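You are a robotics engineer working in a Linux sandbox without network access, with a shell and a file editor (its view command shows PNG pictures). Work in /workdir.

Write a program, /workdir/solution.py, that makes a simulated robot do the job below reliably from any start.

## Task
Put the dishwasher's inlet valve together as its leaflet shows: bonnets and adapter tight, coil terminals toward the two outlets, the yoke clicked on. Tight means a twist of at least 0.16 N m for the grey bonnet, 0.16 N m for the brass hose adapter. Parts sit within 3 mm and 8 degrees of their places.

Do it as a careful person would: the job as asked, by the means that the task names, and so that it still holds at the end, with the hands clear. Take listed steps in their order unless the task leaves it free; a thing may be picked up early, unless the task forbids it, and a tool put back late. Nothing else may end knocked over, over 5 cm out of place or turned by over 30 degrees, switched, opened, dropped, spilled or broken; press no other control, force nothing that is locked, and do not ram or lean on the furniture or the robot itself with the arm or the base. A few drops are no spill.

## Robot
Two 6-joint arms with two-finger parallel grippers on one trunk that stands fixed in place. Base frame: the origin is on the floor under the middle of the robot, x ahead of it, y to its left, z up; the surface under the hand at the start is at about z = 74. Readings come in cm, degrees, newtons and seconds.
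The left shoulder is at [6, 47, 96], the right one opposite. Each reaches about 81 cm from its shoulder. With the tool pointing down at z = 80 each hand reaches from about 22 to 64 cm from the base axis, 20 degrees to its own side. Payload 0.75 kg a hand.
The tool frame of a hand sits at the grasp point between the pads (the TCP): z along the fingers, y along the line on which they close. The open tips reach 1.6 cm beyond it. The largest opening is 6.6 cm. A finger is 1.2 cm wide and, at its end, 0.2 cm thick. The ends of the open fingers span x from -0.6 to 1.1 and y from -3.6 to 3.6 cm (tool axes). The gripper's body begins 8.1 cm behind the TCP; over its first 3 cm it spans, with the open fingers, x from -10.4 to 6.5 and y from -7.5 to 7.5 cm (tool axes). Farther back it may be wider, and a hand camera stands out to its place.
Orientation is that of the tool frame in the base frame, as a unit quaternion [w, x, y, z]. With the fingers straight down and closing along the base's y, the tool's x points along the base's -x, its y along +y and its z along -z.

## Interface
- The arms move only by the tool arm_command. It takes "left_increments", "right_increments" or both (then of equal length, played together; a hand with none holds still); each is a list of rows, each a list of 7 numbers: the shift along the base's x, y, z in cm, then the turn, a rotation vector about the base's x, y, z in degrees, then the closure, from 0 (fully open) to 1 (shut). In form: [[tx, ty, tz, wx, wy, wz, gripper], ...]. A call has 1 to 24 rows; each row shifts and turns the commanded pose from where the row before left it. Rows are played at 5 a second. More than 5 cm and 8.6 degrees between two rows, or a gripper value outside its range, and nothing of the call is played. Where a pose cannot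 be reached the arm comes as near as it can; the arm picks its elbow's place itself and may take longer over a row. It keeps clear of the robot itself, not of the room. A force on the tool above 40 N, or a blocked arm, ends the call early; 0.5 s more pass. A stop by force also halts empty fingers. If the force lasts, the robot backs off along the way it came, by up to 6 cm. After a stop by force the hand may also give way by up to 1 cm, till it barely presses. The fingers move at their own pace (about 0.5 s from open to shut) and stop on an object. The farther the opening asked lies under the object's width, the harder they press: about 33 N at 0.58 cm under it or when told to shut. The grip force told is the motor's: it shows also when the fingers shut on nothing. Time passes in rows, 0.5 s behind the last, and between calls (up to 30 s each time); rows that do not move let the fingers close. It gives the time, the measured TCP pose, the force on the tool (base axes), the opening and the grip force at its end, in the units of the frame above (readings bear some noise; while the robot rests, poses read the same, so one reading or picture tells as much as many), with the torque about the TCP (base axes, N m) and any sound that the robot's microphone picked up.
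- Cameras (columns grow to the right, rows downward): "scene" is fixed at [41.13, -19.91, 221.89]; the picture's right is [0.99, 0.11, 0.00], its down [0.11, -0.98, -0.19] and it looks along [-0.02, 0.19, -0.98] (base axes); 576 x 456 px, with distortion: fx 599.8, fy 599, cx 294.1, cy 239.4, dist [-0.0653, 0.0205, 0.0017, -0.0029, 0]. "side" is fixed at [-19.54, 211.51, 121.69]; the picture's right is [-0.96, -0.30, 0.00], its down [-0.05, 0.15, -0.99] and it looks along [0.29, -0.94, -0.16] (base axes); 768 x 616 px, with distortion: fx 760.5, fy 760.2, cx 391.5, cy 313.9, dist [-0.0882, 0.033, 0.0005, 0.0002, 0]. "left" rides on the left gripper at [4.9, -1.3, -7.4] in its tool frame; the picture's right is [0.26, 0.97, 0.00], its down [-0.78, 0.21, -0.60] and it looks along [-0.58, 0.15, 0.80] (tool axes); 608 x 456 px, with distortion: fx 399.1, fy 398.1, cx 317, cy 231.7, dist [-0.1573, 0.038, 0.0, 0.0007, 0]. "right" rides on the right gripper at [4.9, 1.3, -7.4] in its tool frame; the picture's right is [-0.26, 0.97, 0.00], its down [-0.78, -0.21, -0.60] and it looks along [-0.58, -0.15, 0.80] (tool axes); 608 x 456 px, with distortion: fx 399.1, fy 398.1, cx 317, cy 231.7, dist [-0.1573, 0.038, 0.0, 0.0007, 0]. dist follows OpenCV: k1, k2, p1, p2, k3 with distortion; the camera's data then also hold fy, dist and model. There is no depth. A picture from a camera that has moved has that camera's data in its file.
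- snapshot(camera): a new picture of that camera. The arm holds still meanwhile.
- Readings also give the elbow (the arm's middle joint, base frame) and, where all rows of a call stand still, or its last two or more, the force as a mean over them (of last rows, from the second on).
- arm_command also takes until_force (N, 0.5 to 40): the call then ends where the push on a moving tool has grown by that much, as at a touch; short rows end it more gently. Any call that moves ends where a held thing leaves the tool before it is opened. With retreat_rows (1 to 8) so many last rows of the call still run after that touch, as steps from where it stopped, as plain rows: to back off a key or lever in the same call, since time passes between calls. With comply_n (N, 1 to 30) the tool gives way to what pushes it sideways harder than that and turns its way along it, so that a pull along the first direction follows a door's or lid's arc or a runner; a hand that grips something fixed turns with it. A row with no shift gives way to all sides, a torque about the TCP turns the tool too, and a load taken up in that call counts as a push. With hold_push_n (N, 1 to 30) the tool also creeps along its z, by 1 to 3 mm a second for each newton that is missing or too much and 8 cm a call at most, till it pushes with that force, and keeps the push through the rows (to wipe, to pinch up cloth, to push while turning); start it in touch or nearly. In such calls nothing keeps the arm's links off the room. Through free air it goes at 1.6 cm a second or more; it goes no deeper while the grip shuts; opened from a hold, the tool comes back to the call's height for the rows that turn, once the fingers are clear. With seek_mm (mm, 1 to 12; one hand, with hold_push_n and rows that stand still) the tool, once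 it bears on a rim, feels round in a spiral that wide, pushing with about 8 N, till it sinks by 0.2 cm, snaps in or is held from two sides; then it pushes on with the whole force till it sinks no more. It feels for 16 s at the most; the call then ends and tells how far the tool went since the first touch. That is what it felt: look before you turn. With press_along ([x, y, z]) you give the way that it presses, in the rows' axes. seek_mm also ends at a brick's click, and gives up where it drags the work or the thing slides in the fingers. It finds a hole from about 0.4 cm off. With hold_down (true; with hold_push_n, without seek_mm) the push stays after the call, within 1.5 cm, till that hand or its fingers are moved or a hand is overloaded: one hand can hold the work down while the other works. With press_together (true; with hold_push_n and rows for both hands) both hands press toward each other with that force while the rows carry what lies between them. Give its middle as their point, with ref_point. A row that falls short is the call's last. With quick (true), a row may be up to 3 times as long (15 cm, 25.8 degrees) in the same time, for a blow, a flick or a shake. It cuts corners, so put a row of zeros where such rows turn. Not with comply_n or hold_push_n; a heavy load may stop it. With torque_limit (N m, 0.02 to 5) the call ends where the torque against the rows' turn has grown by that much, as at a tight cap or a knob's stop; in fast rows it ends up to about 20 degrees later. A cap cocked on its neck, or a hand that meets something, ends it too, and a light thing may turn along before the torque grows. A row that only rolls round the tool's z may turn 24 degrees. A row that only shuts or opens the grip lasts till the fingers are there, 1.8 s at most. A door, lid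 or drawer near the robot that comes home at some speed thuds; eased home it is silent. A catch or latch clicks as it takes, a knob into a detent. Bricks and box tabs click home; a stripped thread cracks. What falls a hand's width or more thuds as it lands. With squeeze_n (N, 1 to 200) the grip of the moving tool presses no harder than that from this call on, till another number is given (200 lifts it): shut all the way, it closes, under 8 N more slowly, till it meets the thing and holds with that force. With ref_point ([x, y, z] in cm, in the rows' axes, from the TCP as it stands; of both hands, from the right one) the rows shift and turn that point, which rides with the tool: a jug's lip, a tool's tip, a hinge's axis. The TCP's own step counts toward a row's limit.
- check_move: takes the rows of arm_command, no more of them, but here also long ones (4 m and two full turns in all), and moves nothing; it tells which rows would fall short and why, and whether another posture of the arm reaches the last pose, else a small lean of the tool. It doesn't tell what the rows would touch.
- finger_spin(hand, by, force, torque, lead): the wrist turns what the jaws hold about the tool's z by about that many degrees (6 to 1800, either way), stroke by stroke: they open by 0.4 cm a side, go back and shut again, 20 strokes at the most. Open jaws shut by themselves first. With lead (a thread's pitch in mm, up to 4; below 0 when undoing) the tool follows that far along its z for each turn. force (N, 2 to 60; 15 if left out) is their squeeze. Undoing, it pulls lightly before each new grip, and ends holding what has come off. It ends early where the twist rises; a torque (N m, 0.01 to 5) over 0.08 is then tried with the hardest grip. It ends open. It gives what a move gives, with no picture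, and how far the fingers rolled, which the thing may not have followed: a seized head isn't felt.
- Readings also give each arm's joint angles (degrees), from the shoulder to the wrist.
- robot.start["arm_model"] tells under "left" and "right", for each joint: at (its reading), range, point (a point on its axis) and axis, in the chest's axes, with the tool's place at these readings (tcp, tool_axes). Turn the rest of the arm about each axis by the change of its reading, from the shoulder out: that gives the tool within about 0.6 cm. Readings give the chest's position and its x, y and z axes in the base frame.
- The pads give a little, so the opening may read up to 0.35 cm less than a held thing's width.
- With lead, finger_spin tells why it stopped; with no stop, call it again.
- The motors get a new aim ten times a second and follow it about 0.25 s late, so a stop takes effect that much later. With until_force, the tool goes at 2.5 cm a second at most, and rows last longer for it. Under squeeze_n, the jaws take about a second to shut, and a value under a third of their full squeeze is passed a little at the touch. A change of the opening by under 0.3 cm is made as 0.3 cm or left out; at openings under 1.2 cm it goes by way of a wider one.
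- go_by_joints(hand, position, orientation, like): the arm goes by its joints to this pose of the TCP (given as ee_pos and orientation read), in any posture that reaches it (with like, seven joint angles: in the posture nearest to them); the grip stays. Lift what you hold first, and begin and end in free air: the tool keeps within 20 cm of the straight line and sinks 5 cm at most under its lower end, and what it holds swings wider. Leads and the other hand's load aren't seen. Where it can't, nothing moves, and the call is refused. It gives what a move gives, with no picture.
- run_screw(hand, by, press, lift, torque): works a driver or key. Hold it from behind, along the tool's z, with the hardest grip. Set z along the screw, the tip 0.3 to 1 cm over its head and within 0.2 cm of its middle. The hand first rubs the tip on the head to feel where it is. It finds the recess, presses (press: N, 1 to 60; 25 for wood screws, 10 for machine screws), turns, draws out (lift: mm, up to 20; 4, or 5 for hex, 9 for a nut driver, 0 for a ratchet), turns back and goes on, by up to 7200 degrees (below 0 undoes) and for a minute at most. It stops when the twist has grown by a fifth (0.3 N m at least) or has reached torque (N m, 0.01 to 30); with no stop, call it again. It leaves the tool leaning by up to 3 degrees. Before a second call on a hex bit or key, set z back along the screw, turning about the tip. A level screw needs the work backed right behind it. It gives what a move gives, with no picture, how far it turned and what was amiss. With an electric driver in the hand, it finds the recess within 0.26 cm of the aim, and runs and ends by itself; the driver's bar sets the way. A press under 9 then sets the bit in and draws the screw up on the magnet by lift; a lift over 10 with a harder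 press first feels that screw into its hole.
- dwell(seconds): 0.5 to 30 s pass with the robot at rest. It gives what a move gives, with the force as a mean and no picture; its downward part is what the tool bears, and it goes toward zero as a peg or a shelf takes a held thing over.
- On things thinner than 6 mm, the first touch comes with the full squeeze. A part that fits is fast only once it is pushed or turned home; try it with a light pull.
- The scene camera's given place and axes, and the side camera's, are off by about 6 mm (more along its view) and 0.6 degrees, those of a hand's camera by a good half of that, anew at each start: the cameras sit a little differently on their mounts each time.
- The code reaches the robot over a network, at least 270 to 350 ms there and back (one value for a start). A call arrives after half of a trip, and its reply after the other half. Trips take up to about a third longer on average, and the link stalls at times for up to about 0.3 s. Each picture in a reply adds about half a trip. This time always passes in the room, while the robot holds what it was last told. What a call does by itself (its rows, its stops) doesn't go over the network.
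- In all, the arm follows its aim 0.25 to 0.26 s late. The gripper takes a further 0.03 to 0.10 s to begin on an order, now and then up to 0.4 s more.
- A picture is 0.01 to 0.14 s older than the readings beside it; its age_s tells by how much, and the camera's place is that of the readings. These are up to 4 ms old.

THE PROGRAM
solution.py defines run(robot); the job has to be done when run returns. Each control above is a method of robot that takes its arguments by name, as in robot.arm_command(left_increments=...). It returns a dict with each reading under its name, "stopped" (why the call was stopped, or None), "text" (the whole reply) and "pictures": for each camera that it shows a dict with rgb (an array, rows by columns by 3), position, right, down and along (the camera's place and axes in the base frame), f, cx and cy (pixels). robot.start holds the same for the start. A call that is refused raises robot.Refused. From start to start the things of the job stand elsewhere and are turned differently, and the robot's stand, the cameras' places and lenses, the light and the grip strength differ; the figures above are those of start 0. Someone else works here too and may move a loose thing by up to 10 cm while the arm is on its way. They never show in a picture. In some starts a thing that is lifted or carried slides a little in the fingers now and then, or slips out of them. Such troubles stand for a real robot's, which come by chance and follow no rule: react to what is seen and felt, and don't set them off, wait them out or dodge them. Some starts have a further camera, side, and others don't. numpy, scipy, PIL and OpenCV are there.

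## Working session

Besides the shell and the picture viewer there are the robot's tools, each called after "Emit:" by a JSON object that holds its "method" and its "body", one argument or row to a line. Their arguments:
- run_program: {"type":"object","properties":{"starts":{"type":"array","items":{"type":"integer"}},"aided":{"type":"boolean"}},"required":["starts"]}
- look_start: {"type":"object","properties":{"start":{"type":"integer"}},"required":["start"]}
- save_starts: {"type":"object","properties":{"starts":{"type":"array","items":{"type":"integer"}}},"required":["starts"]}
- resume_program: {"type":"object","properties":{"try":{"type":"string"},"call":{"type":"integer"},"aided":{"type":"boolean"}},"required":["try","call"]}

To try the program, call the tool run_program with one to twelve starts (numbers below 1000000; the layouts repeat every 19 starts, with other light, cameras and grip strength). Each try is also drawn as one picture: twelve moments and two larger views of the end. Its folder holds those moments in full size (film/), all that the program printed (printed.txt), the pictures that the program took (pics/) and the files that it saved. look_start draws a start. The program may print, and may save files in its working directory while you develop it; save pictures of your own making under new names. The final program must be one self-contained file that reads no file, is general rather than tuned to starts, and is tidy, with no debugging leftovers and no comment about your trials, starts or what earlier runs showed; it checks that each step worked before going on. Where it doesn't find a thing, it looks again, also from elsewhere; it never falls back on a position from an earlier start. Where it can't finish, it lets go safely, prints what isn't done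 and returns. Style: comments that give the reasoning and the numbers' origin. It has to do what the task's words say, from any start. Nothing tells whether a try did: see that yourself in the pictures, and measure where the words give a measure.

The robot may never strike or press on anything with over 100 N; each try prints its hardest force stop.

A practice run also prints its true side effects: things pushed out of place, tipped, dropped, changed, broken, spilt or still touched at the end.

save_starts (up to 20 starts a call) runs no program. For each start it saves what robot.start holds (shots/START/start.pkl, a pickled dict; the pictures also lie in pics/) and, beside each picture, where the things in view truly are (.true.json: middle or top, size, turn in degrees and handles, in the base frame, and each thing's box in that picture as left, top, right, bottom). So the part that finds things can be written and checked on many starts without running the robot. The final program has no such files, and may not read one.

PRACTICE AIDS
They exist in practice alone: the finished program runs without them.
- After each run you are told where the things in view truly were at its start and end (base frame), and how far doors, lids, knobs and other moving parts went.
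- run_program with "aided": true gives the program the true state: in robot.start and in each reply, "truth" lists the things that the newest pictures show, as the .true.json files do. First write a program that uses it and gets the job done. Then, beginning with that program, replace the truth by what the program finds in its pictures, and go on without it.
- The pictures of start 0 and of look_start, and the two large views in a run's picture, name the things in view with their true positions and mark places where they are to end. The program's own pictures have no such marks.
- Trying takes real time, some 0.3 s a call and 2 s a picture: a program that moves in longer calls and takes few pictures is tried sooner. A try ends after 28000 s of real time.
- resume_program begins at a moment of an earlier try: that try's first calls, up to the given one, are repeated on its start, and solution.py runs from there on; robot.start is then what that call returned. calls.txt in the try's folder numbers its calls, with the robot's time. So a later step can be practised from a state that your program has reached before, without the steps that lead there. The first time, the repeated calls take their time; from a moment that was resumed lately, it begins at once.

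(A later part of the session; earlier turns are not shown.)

```bash
cd /workdir; cat pn.py pr.py prs.py pw.py pu.py rec.py; cat lab.py
```

```text
from rec import *
import multiprocessing as mp
D=pickle.load(open('pih.pkl','rb'))
def shp(R=.6,z0=.1,Rf=.6,z1=3.3,Rt=.56,r=.335,zt=3.92,wf=2,wl=1,wh=.4,wt=1,ws=.7,wst=.3):
    s=Shape(.15); s.tube(0,min(R,Rf,Rt),z0,z1); s.wall(R,z0,R,1.6,weight=wl); s.wall(R,1.6,R,z1,weight=wh); s.ring(Rf,z0,weight=wf); s.ring(Rt,z1,weight=wt)
    s.tube(0,r,z1+.05,zt); s.wall(r,z1+.05,r,zt,weight=ws); s.ring(r,zt,weight=wst); return s.done()
V=dict(old=(PLUNGER.shape,0,0),new=(shp(),0,0),ray=(shp(),1,0),ray1=(shp(wst=.7,ws=1.2),1,0),multi=(shp(wst=.7,ws=1.2),1,1))
SL=np.array([0.06,0.01,0.1,0.5,2.5,0.5])
def seq(d,Ps,shape,ray,multi):
    local=d['local'].copy(); cov=d['cov'].copy(); oth=[(finger_shape(round(d['width'],1)),inv(d['cam']))]; out=[]
    for P in Ps:
        ax=adjoint(inv(local)@pose(PAD)); own=lambda s:ax@np.diag(np.square(s))@ax.T; place=inv(d['cam'])@local
        M=lambda s,pl=place:match(P,shape,pl,2*cov+own(s)+reading_noise(place),oth)
        seen=M(SL); strayed=SL; sup=[seen.support]; jump=0
        if multi:
            if seen.support<.62:
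                alts=[M(SL*[2,1,1.5,2,2,2],inv(d['cam'])@shift(z=dz)@pose(PAD)@turn(t*Y)@pose(-PAD)@local) for dz,t in [(z,0) for z in (-.35,.35,.7,1.05)]+[(0,t) for t in (-36,-24,-12,12,24,36)]]
                w=max(alts,key=lambda m:m.support); sup.append(w.support)
                if w.support>seen.support+.12: seen,strayed,jump=w,3*SL,1
        else:
          for f in (5,14):
            if seen.support<.62:
                w=M(f*SL); sup.append(w.support); short=f==5 and norm((w.place-place)[:3,3])<.85
                if w.support>seen.support+(.12 if short else .25): seen,strayed,jump=w,.6*f*SL,1
        if seen.support>.27:
            I=seen.information; e=six(inv(place)@seen.place)
            if ray and not jump:
                eye=inv(place)[:3,3]; u=unit(PLUNGER.middle-eye); u=np.r_[u,0,0,0]; I=np.linalg.solve(np.eye(6)+I@np.outer(u,u)*1.0,I)
            if np.sqrt(abs(e@np.linalg.solve(np.eye(6)+I@cov,I)@e))>3.5: cov=cov+own(2*strayed)
            K=cov@np.linalg.solve(np.eye(6)+I@cov,I); local=local@step(K@e); cov=cov-K@cov
        dz=(inv(d['local'])@local)[:3,:3]@PLUNGER.middle+(inv(d['local'])@local)[:3,3]-PLUNGER.middle
        out.append((dz[2]*10,(inv(d['local'])@local)[0,3]*10,angle_between(local[:3,2],d['local'][:3,2]),jump,sup[0],max(sup)))
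    return np.array(out)
def one(d):
    cv2.setNumThreads(1); Ps=[Picture(rp.data(f)) for f in d['files']]
    true=np.cumsum([e[0][2] for e in d['errs']])-np.array([e[1][2] for e in d['errs']])
    return true,{k:seq(d,Ps,*v) for k,v in V.items()}
if __name__=='__main__':
    D=[d for d in D if d['calls']]
    with mp.Pool(2) as p: R=p.map(one,D)
    pickle.dump((D,R),open('pn.pkl','wb'))
    for k in V:
        calm=[(t,r[k]) for t,r in R if np.abs(t).max()<2.5]
        ez=np.array([np.abs(a[:,0]-t).max() for t,a in calm]); print(k,len(calm),'z err',np.percentile(ez,[50,90,97,100]),'tilt',np.percentile([a[:,2].max() for t,a in calm],[50,90,97,100]),'jumps',sum(a[:,3].any() for t,a in calm),'support',np.percentile(np.concatenate([a[:,4] for t,a in calm]),[0,2,10,50]))
    for d,(t,r) in zip(D,R):
        if np.abs(t).max()>=2.5:
            print(d['run'],d['n'],'true',t.round(1),[e[3] for e in d['errs']])
            for k in V: print('    %-6s'%k,r[k][:,0].round(1),r[k][:,2].round(0),r[k][:1,4:].round(2))
from rec import *
import re
import multiprocessing as mp
from pn import shp,D,SL
S=shp(wst=.7,ws=1.2)
def seq(d,Ps,shape,mode):
    local=d['local'].copy(); cov=d['cov'].copy(); oth=[(finger_shape(round(d['width'],1)),inv(d['cam']))]; out=[]
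    for P in Ps:
        ax=adjoint(inv(local)@pose(PAD)); own=lambda s:ax@np.diag(np.square(s))@ax.T; place=inv(d['cam'])@local
        M=lambda s,pl=place:match(P,shape,pl,2*cov+own(s)+reading_noise(place),oth)
        seen=M(SL); strayed=SL; s0=seen.support; jump=0; alt=[0,0,0]
        if seen.support<.62:
            W=[max((M(SL*1.5,inv(d['cam'])@shift(z=dz)@local) for dz in (-1.05,-.7,-.35,.35,.7,1.05,1.4)),key=lambda m:m.support),M(5*SL),M(14*SL)]
            alt=[w.support-s0 for w in W]
            merit=[a-t for a,t in zip(alt,mode)]; k=int(np.argmax(merit))
            if merit[k]>0: seen,strayed,jump=W[k],(3,3,8)[k]*SL,k+1
        if seen.support>.27:
            I=seen.information; e=six(inv(place)@seen.place)
            if not jump:
                eye=inv(place)[:3,3]; u=unit(PLUNGER.middle-eye); u=np.r_[u,0,0,0]; I=np.linalg.solve(np.eye(6)+I@np.outer(u,u)*1.0,I)
            if np.sqrt(abs(e@np.linalg.solve(np.eye(6)+I@cov,I)@e))>3.5: cov=cov+own(2*strayed)
            K=cov@np.linalg.solve(np.eye(6)+I@cov,I); local=local@step(K@e); cov=cov-K@cov
        rel=inv(d['local'])@local
        out.append(((apply(rel,PLUNGER.middle)-PLUNGER.middle)[2]*10,rel[0,3]*10,angle_between(local[:3,2],d['local'][:3,2]),jump,s0,*alt))
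    return np.array(out)
def one(d):
    cv2.setNumThreads(1); Ps=[Picture(rp.data(f)) for f in d['files']]
    true=np.cumsum([e[0][2] for e in d['errs']])-np.array([e[1][2] for e in d['errs']])
    return true,seq(d,Ps,S,(.12,.15,.25))
if __name__=='__main__':
    D=[d for d in D if d['calls']]
    with mp.Pool(2) as p: R=p.map(one,D)
    pickle.dump((D,R),open('pr.pkl','wb'))
from rec import *
import re
D,R=pickle.load(open('pr.pkl','rb'))
pre=[];post=[]
for d,(t,a) in zip(D,R):
    dn=[int(re.search(r'\[(\d+)\]',m)[1]) for m in d['downs']]; first=dn[0] if dn else 1e9
    for i,c in enumerate(d['calls']):
        row=(abs(a[i,0]-t[i]),a[i,2],a[i,4],d['errs'][i][3])
        if np.abs(t).max()<2.5: (pre if c<first else post).append(row)
        if a[i,3] or max(a[i,5:7])>.1 or (c<first and a[i,2]>4 and (i==0 or a[i-1,2]<4)): print(d['run'],c,'after' if c-1 in dn else 'first' if i==0 else '',d['end'].split(']')[1][:9],'true z %.1f tilt %d'%(t[i],d['errs'][i][3]),'est z %.1f x %.1f tilt %.0f jump %d'%tuple(a[i,:4]),a[i,4:])
for n,A in (('pre',pre),('post',post)): print(n,len(A),np.percentile(A,[2,50,90,97,100],axis=0).T)
from rec import *
from pn import shp
S2=shp(wst=1,ws=1.2,wt=.5); S5=shp(wst=.7,ws=1.2,wt=1,wl=.7,wh=.7,wf=1.5)
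ims=[]
def sh(b,f):
    d=rp.data(f); name='left' if 'left' in f.split('/')[-1] else 'right'; return shot_of(b,f)
for run,n,st,i,_,files in pickle.load(open('pu.pkl','rb')):
    job=pickle.loads(st); b=job.bench; t=b.things[i]; shots=[sh(b,f) for f in files[-3:]]; t.lost=True
    flip=pose(PLUNGER.middle)@turn(180*np.round(unit(t.pose[2,:3]*[1,1,0]),3))@pose(-PLUNGER.middle)
    res={}
    for nm,shape in (('gen',PLUNGER.shape),('s2',S2),('s5',S5)):
        r=[]
        for pl in (t.pose,t.pose@flip):
            ax=adjoint(inv(pl)@pose(apply(pl,PLUNGER.middle))); cov=ax@np.diag(np.square([.25,.25,.03,.5,.5,4]))@ax.T
            r.append(np.mean([match(s.picture,shape,inv(s.camera)@pl,cov,s.in_front(b.solids())).support for s in shots]))
        res[nm]=np.array(r)
    tex=[]
    for pl in (t.pose,t.pose@flip):
        v=[]
        for s in shots:
            pts=apply(pl,[(x,y,z) for z in np.arange(3.35,3.95,.1) for x,y in ((0,0),(.15,0),(-.15,0),(0,.15),(0,-.15))]); px=s.pixels(pts)
            v.append(s.picture.sample(s.picture.any_edge,px[None])[0].mean()/255)
        tex.append(np.mean(v))
    print(run,n,res,'tex',np.array(tex))
    s=shots[-1]; m=s.pixels(t.middle).astype(int); r=65; im=cv2.resize(cv2.copyMakeBorder(s.picture.rgb[:,:,::-1],r,r,r,r,0)[m[1]:m[1]+2*r,m[0]:m[0]+2*r],None,fx=2,fy=2)
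    q=((s.pixels(apply(t.pose,(0,0,4.3)))-m+r)*2).astype(int); cv2.circle(im,tuple(q.tolist()),4,(255,0,255),-1); cv2.putText(im,run[:3]+run[-2:]+' %d'%n,(3,18),0,.55,(0,255,255),1); ims.append(im)
ims+=[0*ims[0]]*(15-len(ims))
cv2.imwrite('v/a.png',np.vstack([np.hstack(ims[i:i+5]) for i in (0,5,10)]))
"""lying plungers: pictures with the right and the swapped pose"""
import os,re
from rec import *
out=[]
for run in sorted(r for r in os.listdir('runs') if os.path.exists(f'runs/{r}/log.txt') and r[:3]>='039'):
    txt=open(f'runs/{run}/log.txt').read()
    hits=[int(m[1]) for m in re.finditer(r'\[(\d+)\] relocated plunger lost=False .* tilt (\d+)/(\d+)',txt) if 75<int(m[2])<105 and 75<int(m[3])<105]
    if not hits: continue
    A=load(run); S={x[1]:x[2] for x in A if x[0]=='state'}; F=rp.files(run); RP={x[1]:x for x in A if x[0]=='reply'}
    for n in hits[:4]:
        try: job=pickle.loads(S[n])
        except Exception as e: print(run,n,'skip',e); continue
        b=job.bench; tr=[x for k in range(max(1,n-6),n+1) if k in RP for x in RP[k][4].get('truth') or [] if 'steel' in x['name'] and 75<x['tilt']<105]
        if not tr: continue
        x=tr[-1]; t=min((t for t in b.things if t.kind is PLUNGER),key=lambda t:norm(t.middle-x['centre']))
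        dot=place_of(x)[:3,2]@t.pose[:3,2]; calls=[c for c in F if n-8<=c<=n]
        print(run,n,'dot %.2f'%dot,'off %.1f'%norm(t.middle-x['centre']),t.parent is not None,calls)
        if norm(t.middle-x['centre'])<2 and calls: out.append((run,n,S[n],b.things.index(t),dot>0,[F[c] for c in calls]))
pickle.dump(out,open('pu.pkl','wb'))
"""reads a traced run's rec.pkl"""
from lab import *
import glob
def load(run):
    out=[]
    with open(f'/workdir/runs/{run}/rec.pkl','rb') as f:
        try:
            while True: out.append(pickle.load(f))
        except EOFError: pass
    return out
def replies(run): return {x[1]:x for x in load(run) if x[0]=='reply'}
def state(run,n):
    s=[x for x in load(run) if x[0]=='state' and x[1]<=n][-1]; return s[1],pickle.loads(s[2])
import rp
def shot_of(bench,f):
    d=rp.data(f); name='left' if 'left' in f.split('/')[-1] else 'right'; arm=bench.arms[name]; s=Shot.__new__(Shot); s.arm=arm; s.picture=Picture(d)
    s.joints=joint_angles(arm.shoulder,s.picture.given@inv(step(MOUNTS[name]))); s.width=6.6; return s
def survey_of(run):
    """the first job state and the survey's pictures up to the calibration"""
    L=load(run); job=pickle.loads(next(x for x in L if x[0]=='state')[2])
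    n=int(next(l for l in open(f'/workdir/runs/{run}/log.txt') if 'calibrated' in l).split('[')[1].split(']')[0])
    F=rp.files(run); return job,[shot_of(job.bench,F[c]) for c in F if c<=n]
"""dev harness: recording robot wrapper and tracing (truth is only logged)"""
import pickle,sys,time,traceback,builtins
from work import *
import work
np.set_printoptions(precision=2,suppress=True,linewidth=190)
from shapes_dev import place_of
G=dict(R=None,bench=None)
class Rec:
    def __init__(s,robot): s.r=robot; s.start=robot.start; s.truth=robot.start.get('truth'); s.Refused=robot.Refused; s.n=0; s.t=0; s.pics=0; G['R']=s
    def __getattr__(s,name):
        if name.startswith('_'): raise AttributeError(name)
        def f(**k):
            try: r=getattr(s.r,name)(**k)
            except s.Refused as e:
                log('   refused',name,str(e)[:200]); record(('refused',s.n,name,k,str(e))); raise
            s.n+=1; s.t=r.get('t',s.t)
            record(('reply',s.n,name,k,{**r,'pictures':{c:{a:b for a,b in p.items() if a!='rgb'} for c,p in r.get('pictures',{}).items()}}))
            if r.get('truth'): s.truth=r['truth']
            extra=[l for l in r['text'].split('\n') if l and not l.startswith(('left_','right_','chest','t:','stop')) and 'joints allow' not in l]
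            if name=='snapshot': s.pics+=1
            elif r.get('stopped') or extra: log(f'   <{s.n}>',(r.get('stopped') or '')[:110],*extra)
            return r
        return f
    def __getstate__(s): return dict(n=s.n,truth=s.truth,t=s.t,pics=s.pics)
    def __setstate__(s,d): s.__dict__.update(d)
def record(x):
    with open('rec.pkl','ab') as f: pickle.dump(x,f)
def log(*a,**k):
    with open('log.txt','a') as f: builtins.print(*a,file=f,**k)
KINDS={'inlet valve body':BODY,'green flow restrictor':RESTRICTOR,'yellow strainer':STRAINER,'brass hose adapter':ADAPTER,'red diaphragm':DIAPHRAGM,'steel plunger':PLUNGER,'grey bonnet':BONNET,'blue coil':BLUE_COIL,'orange coil':ORANGE_COIL,'black yoke':YOKE,'plunger block':BLOCK}
def kind_named(n): return next(k for k in vars(work).values() if isinstance(k,Kind) and k.name==n)
Kind.__reduce__=lambda k:(kind_named,(k.name,))
def truth(t):
    L=[x for x in G['R'].truth or [] if KINDS.get(x['name']) is t.kind]
    return min(L,key=lambda x:norm(x['centre']-t.middle)) if L else None
def err(t):
    x=truth(t)
    if not x: return ''
    e=(apply(t.pose,inv(place_of(x))[:3,:3]@(x['centre']-place_of(x)[:3,3]))-x['centre'])*10
    return f"err{e.round(1)} tilt {angle_between(t.pose[:3,2],Z):.0f}/{x['tilt']}"
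def rel(t):
    x=truth(t); y=truth(G['bench'].body)
    return x and y and f"true {apply(inv(place_of(y)),x['centre'])} t{x['tilt']} y{wrap(x['yaw']-y['yaw']):.0f} body{y['centre'][:2]} {y['yaw']}"
def N(): return f"[{G['R'].n}]"
def wrapm(cls,name,after=None,before=None):
    f=getattr(cls,name)
    def g(s,*a,**k):
        if before: before(s,*a,**k)
        r=f(s,*a,**k)
        if after: after(s,r,*a,**k)
        return r
    setattr(cls,name,g)
def trace():
    def m(s,r,shot,t,slack): s.lastm=getattr(s,'lastm',[])+[f's{r.support:.2f}v{r.in_view:.2f}']
    wrapm(Bench,'measure',m); wrapm(Bench,'__init__',lambda s,*a:G.update(bench=s))
    f=Bench.check
    def check(s,shot,t):
        p0=t.middle; s.lastm=[]; r=f(s,shot,t)
        log(f'  {N()} {t.kind.name}',r,*s.lastm,'d',((t.middle-p0)*10).round(1),err(t))
        if r is False or (len(s.lastm)>1 and r and norm(t.middle-p0)>.3): keep(shot,t,'miss' if r is False else 'jump')
        return r
    Bench.check=check
    wrapm(Arm,'aim',lambda s,r,T,tol:log(f'  {N()} aimed',(-s.miss(T)*10).round(1)))
    wrapm(Hands,'descend',lambda s,r,arm,goal,gate,*a,**k:log(f'  {N()} down {gate:.1f}',(-arm.miss(goal())*10).round(1),'F',arm.force,rel(arm.held) if arm.held else ''))
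    wrapm(Arm,'bear_down',None,lambda s,d:log(f'  {N()} bear {d:.2f} F',s.force))
    wrapm(Hands,'grip',lambda s,r,arm,t,g,w,sq:log(f' {N()} gripped {t.kind.name} {arm.name} tilt {angle_between(arm.pose[:3,2],-Z):.0f} pitch {angle_between(g[:3,2],-Z):.0f} w {arm.width}/{w} at',arm.pose[:3,3],'q',arm.joints.round()),
          lambda s,arm,t,g,w,sq:log(f' {N()} to grip {t.kind.name} {arm.name} at',t.middle,f'tilt {angle_between((t.pose@g)[:3,2],-Z):.0f} pitch {angle_between(g[:3,2],-Z):.0f}'))
    f2=Arm.play
    def play(s,rows,**k):
        q=s.joints[5]; r=f2(s,rows,**k)
        if 'hold_push_n' in k or 'until_force' in k: log(f'  {N()} roll {s.joints[5]-q:.0f} {"STOP" if r else ""} z {s.pose[2,3]:.2f} F',s.force,'T %.2f'%(s.torque@-s.pose[:3,2]),'w',s.width,[(x['centre'],x['yaw']) for x in s.robot.truth or [] if 'body' in x['name'] or norm(x['centre']-s.pose[:3,3])<2.8 and ('bonnet' in x['name'] or 'adapter' in x['name'] or 'yoke' in x['name'])])
        return r
    Arm.play=play
    wrapm(Hands,'set_down',lambda s,r,arm:log(f' {N()} set down',arm.pose[:3,3]),lambda s,arm:log(f' {N()} to set down'))
    wrapm(Hands,'insert',lambda s,r,arm,seat,spin:log(f' {N()} inserted',(inv(s.body.pose)@arm.held.pose)[:3,3],rel(arm.held)),lambda s,arm,seat,spin:log(f' {N()} to insert'))
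    wrapm(Hands,'slide_body',lambda s,r,arm,h,g,w,pl:log(f' {N()} slid body',s.body.pose[:3,3],'wanted',pl[:3,3],'yaw off %.0f'%rotvec(s.body.pose@inv(pl))[2]))
    wrapm(Job,'finish',lambda s,r,seat:log(f'== {N()} t={G["R"].t:.0f} done {seat.kind.name}',seat.part.local[:3,3],rel(seat.part)))
    wrapm(Job,'relocate',lambda s,r,t,seat:log(f' {N()} relocated {t.kind.name} lost={t.lost}',t.middle,err(t)),lambda s,t,seat:log(f' {N()} to relocate {t.kind.name}',t.middle))
    wrapm(Finder,'find',lambda s,r,t,shots,*a:(r or len(shots)>1) and log(f' {N()} find {t.kind.name}',r,t.middle,err(t)))
    wrapm(Finder,'calibrate',lambda s,r,b:log(f' {N()} calibrated',b.middle,err(b),*(a.tool.offsets.round(1) for a in s.bench.arms.values())))
    wrapm(Finder,'search_valve',lambda s,r,t,seat:log(f' {N()} VALVE search {t.kind.name}',r,G.get('rating'),apply(t.local,t.kind.middle) if r else '',err(t) if r else '',rel(t)),lambda s,t,seat:record(('valve',G['R'].n,pickle.dumps((s,t,seat)))))
    f3=work.likeliest
    def lk(g,S):
        r=f3(g,S); G['rating']=round(float(r[0]),2); return r
    work.likeliest=lk
    wrapm(Job,'advance',None,lambda s,seat:record(('state',G['R'].n,pickle.dumps(s))))
    wrapm(Arm,'shut',lambda s,r,sq:log(f'  {N()} shut',s.width))
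    def pr(*a):
        log('!!',N(),*a); builtins.print(N(),*a)
    work.print=pr
def keep(shot,t,tag):
    """saves a picture with the believed outline"""
    im=shot.picture.rgb[:,:,::-1].copy(); b=G['bench']
    _,_,uv,_,_=shot.picture.outline(t.shape,inv(shot.camera)@t.pose,shot.in_front(b.solids(t)))
    for u in uv: cv2.circle(im,tuple(np.round(u).astype(int).tolist()),1,(255,0,255),-1)
    cv2.imwrite(f'{tag}_{G["R"].n}_{t.kind.name.replace(" ","_")}.png',im)
def inject(robot,count):
    """lets parts slip over the valve"""
    rng=np.random.default_rng(int(abs(robot.start['left_ee_pos'][0]*1e4+robot.start['right_ee_pos'][1]*100)))
    w=np.array([1,1,2,.7,.7,.7,.7,2,2,2,2,2.5]); chosen=set(rng.choice(12,count,False,w/w.sum()).tolist()); A={}
    steps=leaflet_steps()
    def before(s,arm,seat,spin):
        k=next(i for i,x in enumerate(steps) if x.kind is seat.kind and x.at==seat.at)
        A.clear()
        if k in chosen: chosen.discard(k); A.update(left=1 if rng.random()<.6 else int(rng.integers(2,4)),at=apply(s.body.pose,(*seat.at,0)))
    wrapm(Hands,'insert',lambda *a:A.clear(),before)
    f=Arm.send
    def send(s,commands):
        if A and s.held:
            A['left']-=1
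            if A['left']==0:
                d=np.array([norm((apply(s.tool.frames(q)[-1]@s.held.local,s.held.kind.middle)-A['at'])[:2]) for q in commands]); A.clear()
                near=np.flatnonzero(d<7); near=near[:max(1,len(near)-2)]; k=int(rng.choice(near)) if len(near) else len(d)-1
                f(s,list(commands[:k+1]))
                for c in (max(0,1-(s.width+.5)/6.6),)*2+(1,): s.robot.arm_command(**{s.name+'_increments':[[0]*6+[float(c)]]})
                log('!!',N(),'INJECTED',s.held.kind.name,'d %.1f'%d[k],'height %.1f'%(s.held.middle[2]-74))
                s.play([np.zeros(6)]); return f(s,list(commands[k:]))
        return f(s,commands)
    Arm.send=send
def faulty(robot): inject(robot,4); main(robot)
def main(robot):
    cv2.setNumThreads(1); trace(); R=Rec(robot); record(('start',0,{k:v for k,v in robot.start.items() if k!='pictures'})); t0=time.process_time()
    try: work.run(R)
    except Exception: log(traceback.format_exc()); builtins.print(traceback.format_exc()[-900:])
    builtins.print('calls',R.n,'pics',R.pics,'t',R.t,'cpu %.0f'%(time.process_time()-t0),'MB',__import__('resource').getrusage(0).ru_maxrss//1024)
def cont(robot,run,n):
    """goes on from a recorded state"""
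    import rec
    cv2.setNumThreads(1); trace(); k,job=rec.state(run,n); assert k==n; R=Rec(robot); R.n=n; b=job.bench; G['bench']=b
    for a in b.arms.values(): a.robot=R; a.mounts=collections.deque(maxlen=15)
    for t in b.things: t.known=True
    try:
        while job.undone and job.planner.setbacks<PATIENCE and R.n<n+G.get('limit',150):
            if not attempt(R,lambda:job.advance(job.undone[0])): job.planner.setbacks+=1; attempt(R,job.recover)
    except Exception: log(traceback.format_exc()); builtins.print(traceback.format_exc()[-900:])
```

```bash
cd /workdir; cat pt.py; cat sv.py; cat pv2.py | head -60; diff <(cat src/*.py) work.py && echo same; cat solution.py
```

```text
from rec import *
import re
import multiprocessing as mp
from pn import shp,D
def seq(d,Ps,shape,x0,SL,ray):
    SL=np.array(SL); local=d['local'].copy(); oth=[(finger_shape(round(d['width'],1)),inv(d['cam']))]; out=[]
    ax=adjoint(inv(local)@pose(PAD)); cov=d['cov']+ax@np.diag(np.square([x0,0,0,0,0,0]))@ax.T
    for P in Ps:
        ax=adjoint(inv(local)@pose(PAD)); own=lambda s:ax@np.diag(np.square(s))@ax.T; place=inv(d['cam'])@local
        seen=match(P,shape,place,2*cov+own(SL)+reading_noise(place),oth)
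        if seen.support>.27:
            I=seen.information; e=six(inv(place)@seen.place)
            eye=inv(place)[:3,3]; u=np.r_[unit(PLUNGER.middle-eye),0,0,0]; I=np.linalg.solve(np.eye(6)+I@np.outer(u,u)*ray,I)
            if np.sqrt(abs(e@np.linalg.solve(np.eye(6)+I@cov,I)@e))>3.5: cov=cov+own(2*SL)
            K=cov@np.linalg.solve(np.eye(6)+I@cov,I); local=local@step(K@e); cov=cov-K@cov
        rel=inv(d['local'])@local
        out.append(((apply(rel,PLUNGER.middle)-PLUNGER.middle)[2]*10,local[0,3]*10,angle_between(local[:3,2],d['local'][:3,2]),seen.support))
    return np.array(out)
A=(0.06,0.01,0.1,0.5,2.5,0.5); B=(0.08,0.01,0.1,0.5,1.5,0.5)
S1=shp(wst=.7,ws=1.2); S2=shp(wst=1,ws=1.2,wt=.5); S3=shp(wst=1,ws=1.2,wt=.05); S4=shp(wst=.5,ws=1.2,wt=2)
V=dict(old=(PLUNGER.shape,0,A,0),a=(S1,0,A,1),ax=(S1,.1,A,1),bx=(S1,.1,B,1),ax_noray=(S1,.1,A,0),s2=(S2,.1,A,1),s3=(S3,.1,A,1),s4=(S4,.1,A,1))
def one(d):
    cv2.setNumThreads(1); dn=[int(re.search(r'\[(\d+)\]',m)[1]) for m in d['downs']]; n=sum(c<dn[0] for c in d['calls'])
    Ps=[Picture(rp.data(f)) for f in d['files'][:n]]
    true=(np.cumsum([e[0][2] for e in d['errs']])-np.array([e[1][2] for e in d['errs']]))[:n]
    return true,{k:seq(d,Ps,*v) for k,v in V.items()}
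if __name__=='__main__':
    D=[d for d in D if d['downs'] and 'set down' not in d['end'] and angle_between((inv(d['local'])@d['cam'])[:3,3]-PLUNGER.middle,Z)>22]
    with mp.Pool(2) as p: R=p.map(one,D)
    pickle.dump((D,R),open('pt.pkl','wb'))
    for k in V:
        calm=[(t,r[k]) for t,r in R if np.abs(t).max()<2.5]; q=[50,90,100]
        print('%-9s'%k,len(calm),'z err',np.percentile([abs(a[-1,0]-t[-1]) for t,a in calm],q),'tilt',np.percentile([a[-1,2] for t,a in calm],q),'foot x drift',np.percentile([np.ptp(a[1:,1]) for t,a in calm],q),'vs old',np.percentile([abs(r[k][-1,1]-r['old'][-1,1]) for t,r in R],q),'support',np.percentile(np.concatenate([a[:,3] for t,a in calm]),[0,10,50]))
    for d,(t,r) in zip(D,R):
        dx=r['ax'][-1,1]-r['old'][-1,1]; m=d['downs'][0]
        if abs(dx)>.5 or len(d['downs'])>1 or '!!' in d['end']: print(d['run'],d['n'],'dx %.1f'%dx,len(d['downs']),m.split('down')[1][:70],d['end'][:12])
"""offline survey data"""
import pickle
from work import *
import work
from mont import mont
from shapes_dev import place_of
np.set_printoptions(precision=2,suppress=True,linewidth=170)
KINDS={'inlet valve body':BODY,'green flow restrictor':RESTRICTOR,'yellow strainer':STRAINER,'brass hose adapter':ADAPTER,'red diaphragm':DIAPHRAGM,'steel plunger':PLUNGER,'grey bonnet':BONNET,'blue coil':BLUE_COIL,'orange coil':ORANGE_COIL,'black yoke':YOKE,'plunger block':BLOCK}
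class Fake:
    def __init__(s,start): s.start=start
def load(i):
    out,truth,start=pickle.load(open(f'/workdir/surveys/{i}.pkl','rb')); b=Bench(Fake(start)); shots=[]
    for tag,name,q,w,d in out:
        s=Shot.__new__(Shot); d=dict(d); d['rgb']=cv2.imdecode(d['rgb'],1); s.arm=b.arms[name]; s.picture=Picture(d); s.joints=q; s.width=w; s.tag=tag; shots.append(s)
    return b,shots,truth
from rec import *
from pr import S
D,R=pickle.load(open('pr.pkl','rb')); ims=[]
for run,c in [('043_start25',517),('043_start31',457),('050_start63',719),('050_start59',387),('052_start44',967),('044_start42',589),('043_start24',396),('050_start48',403),('043_start21',397),('044_start32',555),('052_start44',1045),('044_start43',933)]:
    d=next(d for d in D if d['run']==run and c in d['calls'])
    P=Picture(rp.data(d['files'][d['calls'].index(c)])); place=inv(d['cam'])@d['local']
    m=P.project(apply(place,PLUNGER.middle)).astype(int); r=75
    im=cv2.copyMakeBorder(P.rgb[:,:,::-1],r,r,r,r,0)[m[1]:m[1]+2*r,m[0]+25:m[0]+2*r-25]; im=cv2.resize(im,None,fx=2.2,fy=2.2,interpolation=cv2.INTER_CUBIC)
    for u in P.outline(S,place,[(finger_shape(round(d['width'],1)),inv(d['cam']))])[2]:
        q=((u-m+(r-25,r)+.5)*2.2).astype(int); cv2.circle(im,tuple(q.tolist()),1,(255,0,255),-1)
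    cv2.putText(im,run[:3]+run[-2:]+' %d v%.0f'%(c,angle_between(inv(place)[:3,3]-PLUNGER.middle,Z)),(3,18),0,.55,(0,255,255),1); ims.append(im)
cv2.imwrite('v/a.png',np.vstack([np.hstack(ims[i:i+6]) for i in (0,6)]))
same
import os; os.environ['OPENBLAS_NUM_THREADS']='1'
import sys; sys.path.insert(0,'/workdir')
from lab import main as run
```

```bash
cd /workdir; cat src/a_geom.py src/f_arm.py; cat rp.py
```

```text
import collections
import contextlib
import functools
import itertools

import cv2
import numpy as np
from scipy.spatial import ConvexHull
from scipy.spatial.transform import Rotation

# ----------------------------------------------------------------------------
# Poses are 4 x 4 matrices; lengths are in cm and angles in degrees.
# ----------------------------------------------------------------------------
X, Y, Z = np.eye(3)
inv = np.linalg.inv


def norm(v):
    return float(np.linalg.norm(v))


def unit(v):
    return np.asarray(v, float) / max(norm(v), 1e-9)


def wrap(angle, period=360.0):
    return (angle + period / 2) % period - period / 2


def rot(vector):
    """Rotation matrix of a rotation vector."""
    return cv2.Rodrigues(np.radians(np.asarray(vector, float)))[0]


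def rotvec(matrix):
    return np.degrees(Rotation.from_matrix(matrix[:3, :3]).as_rotvec())


def pose(position=(0, 0, 0), rotation=None):
    result = np.eye(4)
    result[:3, 3] = position
    if rotation is not None:
        result[:3, :3] = rotation
    return result


def shift(x=0.0, y=0.0, z=0.0):
    return pose((x, y, z))


def turn(vector):
    return pose(rotation=rot(vector))


def step(six):
    """The small motion given by a shift and a rotation vector."""
    return pose(six[:3], rot(six[3:]))


def six(motion):
    return np.r_[motion[:3, 3], rotvec(motion)]


def apply(frame, points):
    return np.asarray(points, float) @ frame[:3, :3].T + frame[:3, 3]


def angle_between(a, b):
    return float(np.degrees(np.arctan2(norm(np.cross(a, b)), np.dot(a, b))))


def swing(a, b):
    """The shortest rotation that takes direction a to direction b."""
    return rot(unit(np.cross(a, b)) * angle_between(a, b))


def heading(v):
    return float(np.degrees(np.arctan2(v[1], v[0])))


def toward(angle):
    return np.array([np.cos(np.radians(angle)), np.sin(np.radians(angle)), 0.0])


def cheapest(costs, limit=None):
    """Indices of the finite costs, cheapest first."""
    order = np.argsort(costs, axis=None)[:limit]
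    return [np.unravel_index(i, costs.shape) for i in order[np.isfinite(costs.flat[order])]]


def adjoint(frame):
    """The matrix that carries a small motion from a frame's own axes to its parent's."""
    result = np.kron(np.eye(2), frame[:3, :3])
    result[:3, 3:] = np.radians(np.cross(frame[:3, 3], frame[:3, :3].T).T)
    return result


SHOULDERS = {"left": (6.0, 47.0, 96.0), "right": (6.0, -47.0, 96.0)}
# Where the robot's description puts the hand cameras in the tool frame (shift, rotation vector).
MOUNTS = {"left": (4.87, -1.28, -7.38, -31.17, -23.98, 72.45), "right": (4.86, 1.28, -7.32, -25.69, -33.34, 100.85)}
WIDEST = 6.6
TIP = 1.69                           # the fingertips' z in the tool frame
PAD = np.array([0.33, 0, TIP - 0.4])  # where they hold a part
# Friction keeps each moving joint PLAY degrees behind its command, and gravity adds SAG.
PLAY, SAG = np.array([0.3, 0.9, 0.35, 0.12, 0.15, 0.2]), np.array([0, 0.7, 0.5, 0, -0.2, 0])
STROKE = 3.0  # well over the 1.8 cm within which friction holds the hand at its height


class Trouble(Exception):
    """A step didn't go as planned; the job looks around and plans anew."""


class NoWay(Trouble):
    """A hand can't get to a pose; nothing has moved."""


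class Touch(Trouble):
    """A hand, or what it holds, rests on something where there should be free air."""


def finger_section(side, width, depth):
    """A finger's cross-section (x0, x1, y0, y1, z) at a depth behind its tip; it tapers toward the tip."""
    return (-0.12 - 0.36 * depth, 0.86 + 0.2 * depth,
            side * (width / 2 + 0.012 + 0.1 * depth), side * (width / 2 + 0.23 + 0.425 * depth), TIP - depth)


@functools.lru_cache(maxsize=200)
def finger_shape(width):
    shape = Shape()
    for side in (-1, 1):
        near, far = finger_section(side, width, 0), finger_section(side, width, 9)
        shape.frustum(near, far)
        shape.line((0.05, near[2], TIP), (0.65, near[2], TIP), weight=4)
        for corner, depth in (((1, 3, 4), 2.2), ((0, 2, 4), 3.5)):
            shape.line(np.take(finger_section(side, width, 0.15), corner),
                       np.take(finger_section(side, width, depth), corner))
    return shape.done()


def box_points(low, high):
    grid = np.stack(np.meshgrid(*(np.linspace(a, b, int((b - a) / 1.7) + 2) for a, b in zip(low, high))), -1)
    grid = grid.reshape(-1, 3)
    return grid[np.sum((grid == low) | (grid == high), 1) + (grid[:, 2] == high[2]) > 1]


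# The finger rail, the two camera mounts and the wrist, as the other hand's camera shows them, with 4 mm to spare.
HAND_BOXES = (((-3.0, -7.9, -12.5), (3.0, 7.9, -7.7)), ((3.0, -2.9, -9.5), (6.9, 2.9, -6.7)),
              ((-10.8, -3.5, -15), (-3.0, 3.5, -9.9)), ((-3.5, -3.5, -23), (3.5, 3.5, -17)))
HAND_POINTS = np.concatenate([box_points(low, high) for low, high in HAND_BOXES])


@functools.lru_cache(maxsize=200)
def hand_points(width):
    """Points all over the hand, to keep it clear of things."""
    points = []
    for side in (-1, 1):
        for depth in (0, 0.4, 0.8, 1.3, 1.9, 2.6, 3.5, 4.6, 6, 7.5, 9):
            x0, x1, y0, y1, z = finger_section(side, width, depth)
            points += [(x, y, z) for x in np.linspace(x0, x1, 3 + (depth > 2)) for y in (y0, (y0 + y1) / 2, y1)]
    return np.r_[points, HAND_POINTS]


class Arm:
    """Moves one arm. All poses given to it are true ones; the filter's model turns them into readings."""

    def __init__(self, robot, name, belief):
        self.robot, self.name = robot, name
        self.shoulder = np.array(SHOULDERS[name])
        self.tool = Tool(belief, self.shoulder)
        self.camera = Link(belief, self.tool, step(MOUNTS[name]), (0.4, 0.4, 0.6, 0.4, 0.4, 0.4))
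        self.mounts = collections.deque(maxlen=15)  # the camera on the hand, as the last pictures gave it
        self.read(robot.start)
        self.command = None  # the commanded pose as joint angles, if it is known
        self.bias = -SAG     # command less reading, apart from the friction
        self.closure = 0.0
        self.held, self.held_width = None, 0.0
        self.sounds = ""  # what was heard during its moves

    @property
    def joints(self):
        return self.tool.joints

    @property
    def pose(self):
        return self.tool.pose

    def read(self, reply):
        w, x, y, z = reply[self.name + "_orientation"]
        tool = pose(reply[self.name + "_ee_pos"], Rotation.from_quat([x, y, z, w]).as_matrix())
        self.tool.joints = joint_angles(self.shoulder, tool)
        self.width = reply[self.name + "_gripper_width"]
        self.force = np.array(reply[self.name + "_force"])
        self.torque = np.array(reply[self.name + "_wrist_torque"])
        self.reply = reply

    def snapshot(self):
        picture = Picture(self.robot.snapshot(camera=self.name)["pictures"][self.name])
        # The camera's place is a later reading than the last move's, and now and then the arm creeps in between.
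        # At rest, the place that it is given on the hand varies by a millimetre.
        tool = joint_frames(self.shoulder, self.joints)[-1]
        self.mounts.append(six(inv(tool) @ picture.given))
        creep = step(self.mounts[-1]) @ inv(step(np.median(self.mounts, 0)))
        if norm(creep[:3, 3]) + 0.3 * norm(rotvec(creep)) > 0.22:
            self.tool.joints = joint_angles(self.shoulder, tool @ creep)
        return picture

    def play(self, rows, **options):
        """Plays rows of shifts and turns. Returns why it was stopped, or None."""
        rows = [[*map(float, row), self.closure] for row in rows]
        for first in range(0, len(rows), 24):
            self.read(self.robot.arm_command(**{self.name + "_increments": rows[first:first + 24]}, **options))
            self.sounds += "".join(line for line in self.reply["text"].splitlines() if line.startswith("heard"))
            stop = self.reply["stopped"] or ("out of reach" if "out of reach" in self.reply["text"] else None)
            if self.reply["stopped"]:
                self.command = self.joints.copy()
            if stop != self.reply["stopped"] or "hold_push_n" in options:
                self.command = None
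            if self.held and self.closure == 1 and self.width < self.held_width - 0.45:
                part, self.held = self.held, None
                part.attach(None)
                part.lost = True
                raise Trouble(f"the {part.kind.name} slipped out of the fingers")
            if stop:
                return stop
        return None

    def send(self, commands):
        """Plays commanded joint angles, one row each, through free air or into a light touch."""
        tools = [joint_frames(self.shoulder, joints)[-1] for joints in [self.command, *commands]]
        rows = []
        for a, b in zip(tools, tools[1:]):
            move = np.r_[b[:3, 3] - a[:3, 3], rotvec(b @ inv(a))]
            parts = int(max(norm(move[:3]) / 4.9, norm(move[3:]) / 8.5)) + 1
            rows += [move / parts] * parts
        self.command = commands[-1]
        if stop := self.play(rows):
            raise Trouble(f"the {self.name} arm was stopped ({stop})")

    def go_by_joints(self, joints):
        """A move that also makes the commanded pose known, which the rows only ever change."""
        tool = joint_frames(self.shoulder, joints)[-1]
        x, y, z, w = Rotation.from_matrix(tool[:3, :3]).as_quat().tolist()
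        self.read(self.robot.go_by_joints(hand=self.name, position=tool[:3, 3].tolist(), orientation=[w, x, y, z]))
        self.command = joints

    def anchor(self):
        """Commands the arm to where it stands, if a push or a row that fell short has left the command unknown."""
        if self.command is None:
            self.bias, self.command = -SAG, self.joints.copy()
            with contextlib.suppress(self.robot.Refused):
                self.go_by_joints(self.joints + self.bias)

    def follow(self, path):
        """Follows a path of joint readings, leading each joint by its friction."""
        self.anchor()
        lead, last, commands = self.command - self.joints, self.joints, []
        for joints in path:
            share = np.clip(np.abs(joints - last) / 0.1, 0, 1)
            lead = lead + share * (self.bias + PLAY * np.sign(joints - last) - lead)
            commands.append(joints + lead)
            last = joints
        moved = np.abs(path[-1] - [self.joints, *path][-min(4, len(path) + 1)]) > 0.4
        self.send(commands + commands[-1:] * 2)
        self.bias = self.bias + 0.5 * moved * (path[-1] - self.joints)

    def paced(self, corners, pace):
        """Rows along straight joint-space legs, at most `pace` cm or twice as many degrees apart, eased at the ends."""
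        dense = np.array([corners[0], *(q for a, b in zip(corners, corners[1:]) for q in np.linspace(a, b, 13)[1:])])
        tools = [joint_frames(self.shoulder, joints)[-1] for joints in dense]
        moves = [six(inv(a) @ b) for a, b in zip(tools, tools[1:])]
        length = np.cumsum([0, *(max(norm(m[:3]), norm(m[3:]) / 2) + 1e-6 for m in moves)])
        count = int(length[-1] / pace) + 1
        strides = np.r_[0.4, np.ones(count), 0.5, 0.2] if count > 2 else np.ones(count)
        marks = np.cumsum(strides) / strides.sum() * length[-1]
        return np.stack([np.interp(marks, length, column) for column in dense.T], 1)

    def slide(self, goal, pace=1.0):
        """Moves along a straight line."""
        start = self.pose
        move, spin = goal[:3, 3] - start[:3, 3], rotvec(goal @ inv(start))
        count = int(max(norm(move) / pace, norm(spin) / (5 * pace))) + 1
        tools = [pose(start[:3, 3] + s * move, rot(s * spin) @ start[:3, :3]) for s in np.arange(1, count + 1) / count]
        self.follow(np.clip(self.tool.joints_for(np.array(tools)), JOINT_LOW - 6, JOINT_HIGH + 3))

    def lift(self, height):
        self.slide(shift(z=height) @ self.pose, 0.8)

    def stroke(self, depth=0.0, change=0.0, sway=False):
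        """Rises and comes straight down again, to `depth` under the commanded pose with a `change` of its joints.

        The waist has no part in a plumb stroke, so friction holds it; `sway` shakes it loose at the top.
        """
        self.anchor()
        end = joint_frames(self.shoulder, self.command + change)[-1]
        swing_by = [-1.1, -1.1, -0.5, 0.0, 0.2, 0.2] if sway else [0.0]
        heights = [STROKE] * len(swing_by) + [*np.arange(0.2 - depth, STROKE - 0.1, 0.4)[::-1], *[-depth] * 3]
        commands = joint_angles(self.shoulder, np.array([shift(z=height) @ end for height in heights]))
        rise = np.linspace(self.command, commands[0], 4)[1:]
        commands[:len(swing_by), 0] += swing_by
        self.send([*rise, *commands])

    def sink(self, depths):
        """Goes on straight down from the commanded pose, one row to each depth."""
        end = joint_frames(self.shoulder, self.command)[-1]
        self.send(list(joint_angles(self.shoulder, np.array([shift(z=-depth) @ end for depth in depths]))))

    def bear_down(self, depth):
        """Goes on down by so much, or pushes with 1.2 N a millimetre on what it meets; then takes the push off."""
        self.sink(depth * np.array([0.4, 0.8, 1, 1, 1, 0.5, 0]))

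    def miss(self, goal):
        """How far the lower end of what the hand holds, or else the TCP, is from where a pose would have it."""
        point = self.held.local[:3, 3] if self.held else np.zeros(3)
        return apply(goal, point) - apply(self.pose, point)

    def aim(self, goal, tolerance):
        """Rehearses a stroke until it ends on a pose.

        Friction makes single nudges jump by millimetres, but the same stroke ends within 0.5 mm each time.
        """
        for attempt in range(5):
            miss, askew = self.miss(goal), norm(rotvec(goal @ inv(self.pose)))
            if attempt and norm(miss[:2]) < tolerance and abs(miss[2]) < 0.15 and askew < 1:
                return
            if norm(miss) > 2 * STROKE or askew > 15:
                raise Trouble(f"the {self.name} hand is too far off to take aim")
            # From afar the stroke first stops short; close by, part of the miss is chance and is left alone.
            target = shift(z=0.3 * (norm(miss) > 1)) @ (goal if askew > 0.7 else pose(miss) @ self.pose)
            change = (self.tool.joints_for(target) - self.joints) * (1.0 if norm(miss) > 0.25 else 0.6)
            aside = abs(np.radians(change[0])) * norm((goal[:3, 3] - self.shoulder)[:2])
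            self.stroke(change=change, sway=aside > 0.7 * tolerance)
            if self.force[2] > 14:  # in free air, friction reads as 9 N at the most
                raise Touch(f"the {self.name} hand met something as it took aim")

    def open(self, width):
        self.closure = float(np.clip(1 - width / WIDEST, 0, 1))
        self.play([np.zeros(6)])

    def shut(self, squeeze):
        self.closure = 1.0
        self.play([np.zeros(6)] * 2, squeeze_n=squeeze)
        self.held_width = self.width
"""pictures of a run by call number"""
import glob,json,sys,cv2,numpy as np
from mont import mont
def files(run):
    calls=[int(l.split()[0]) for l in open(f'/workdir/runs/{run}/calls.txt') if 'snapshot' in l]
    F=sorted((f for f in glob.glob(f'/workdir/runs/{run}/pics/*.png') if not f.split('/')[-1].startswith('000')),key=lambda f:int(f.split('/')[-1].split('_')[0]))
    return dict(zip(calls,F))
def data(f):
    d=json.load(open(f[:-4]+'.json')); d['rgb']=cv2.imread(f)[:,:,::-1]; return d
if __name__=='__main__':
    F=files(sys.argv[1]); ims=[]
    for c in sys.argv[4:]:
        im=cv2.imread(F[int(c)]); cv2.putText(im,c,(3,20),0,.7,(0,255,255),2); ims.append(im)
    mont(ims,'/workdir/v/a.png',int(sys.argv[2]),float(sys.argv[3]))
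```

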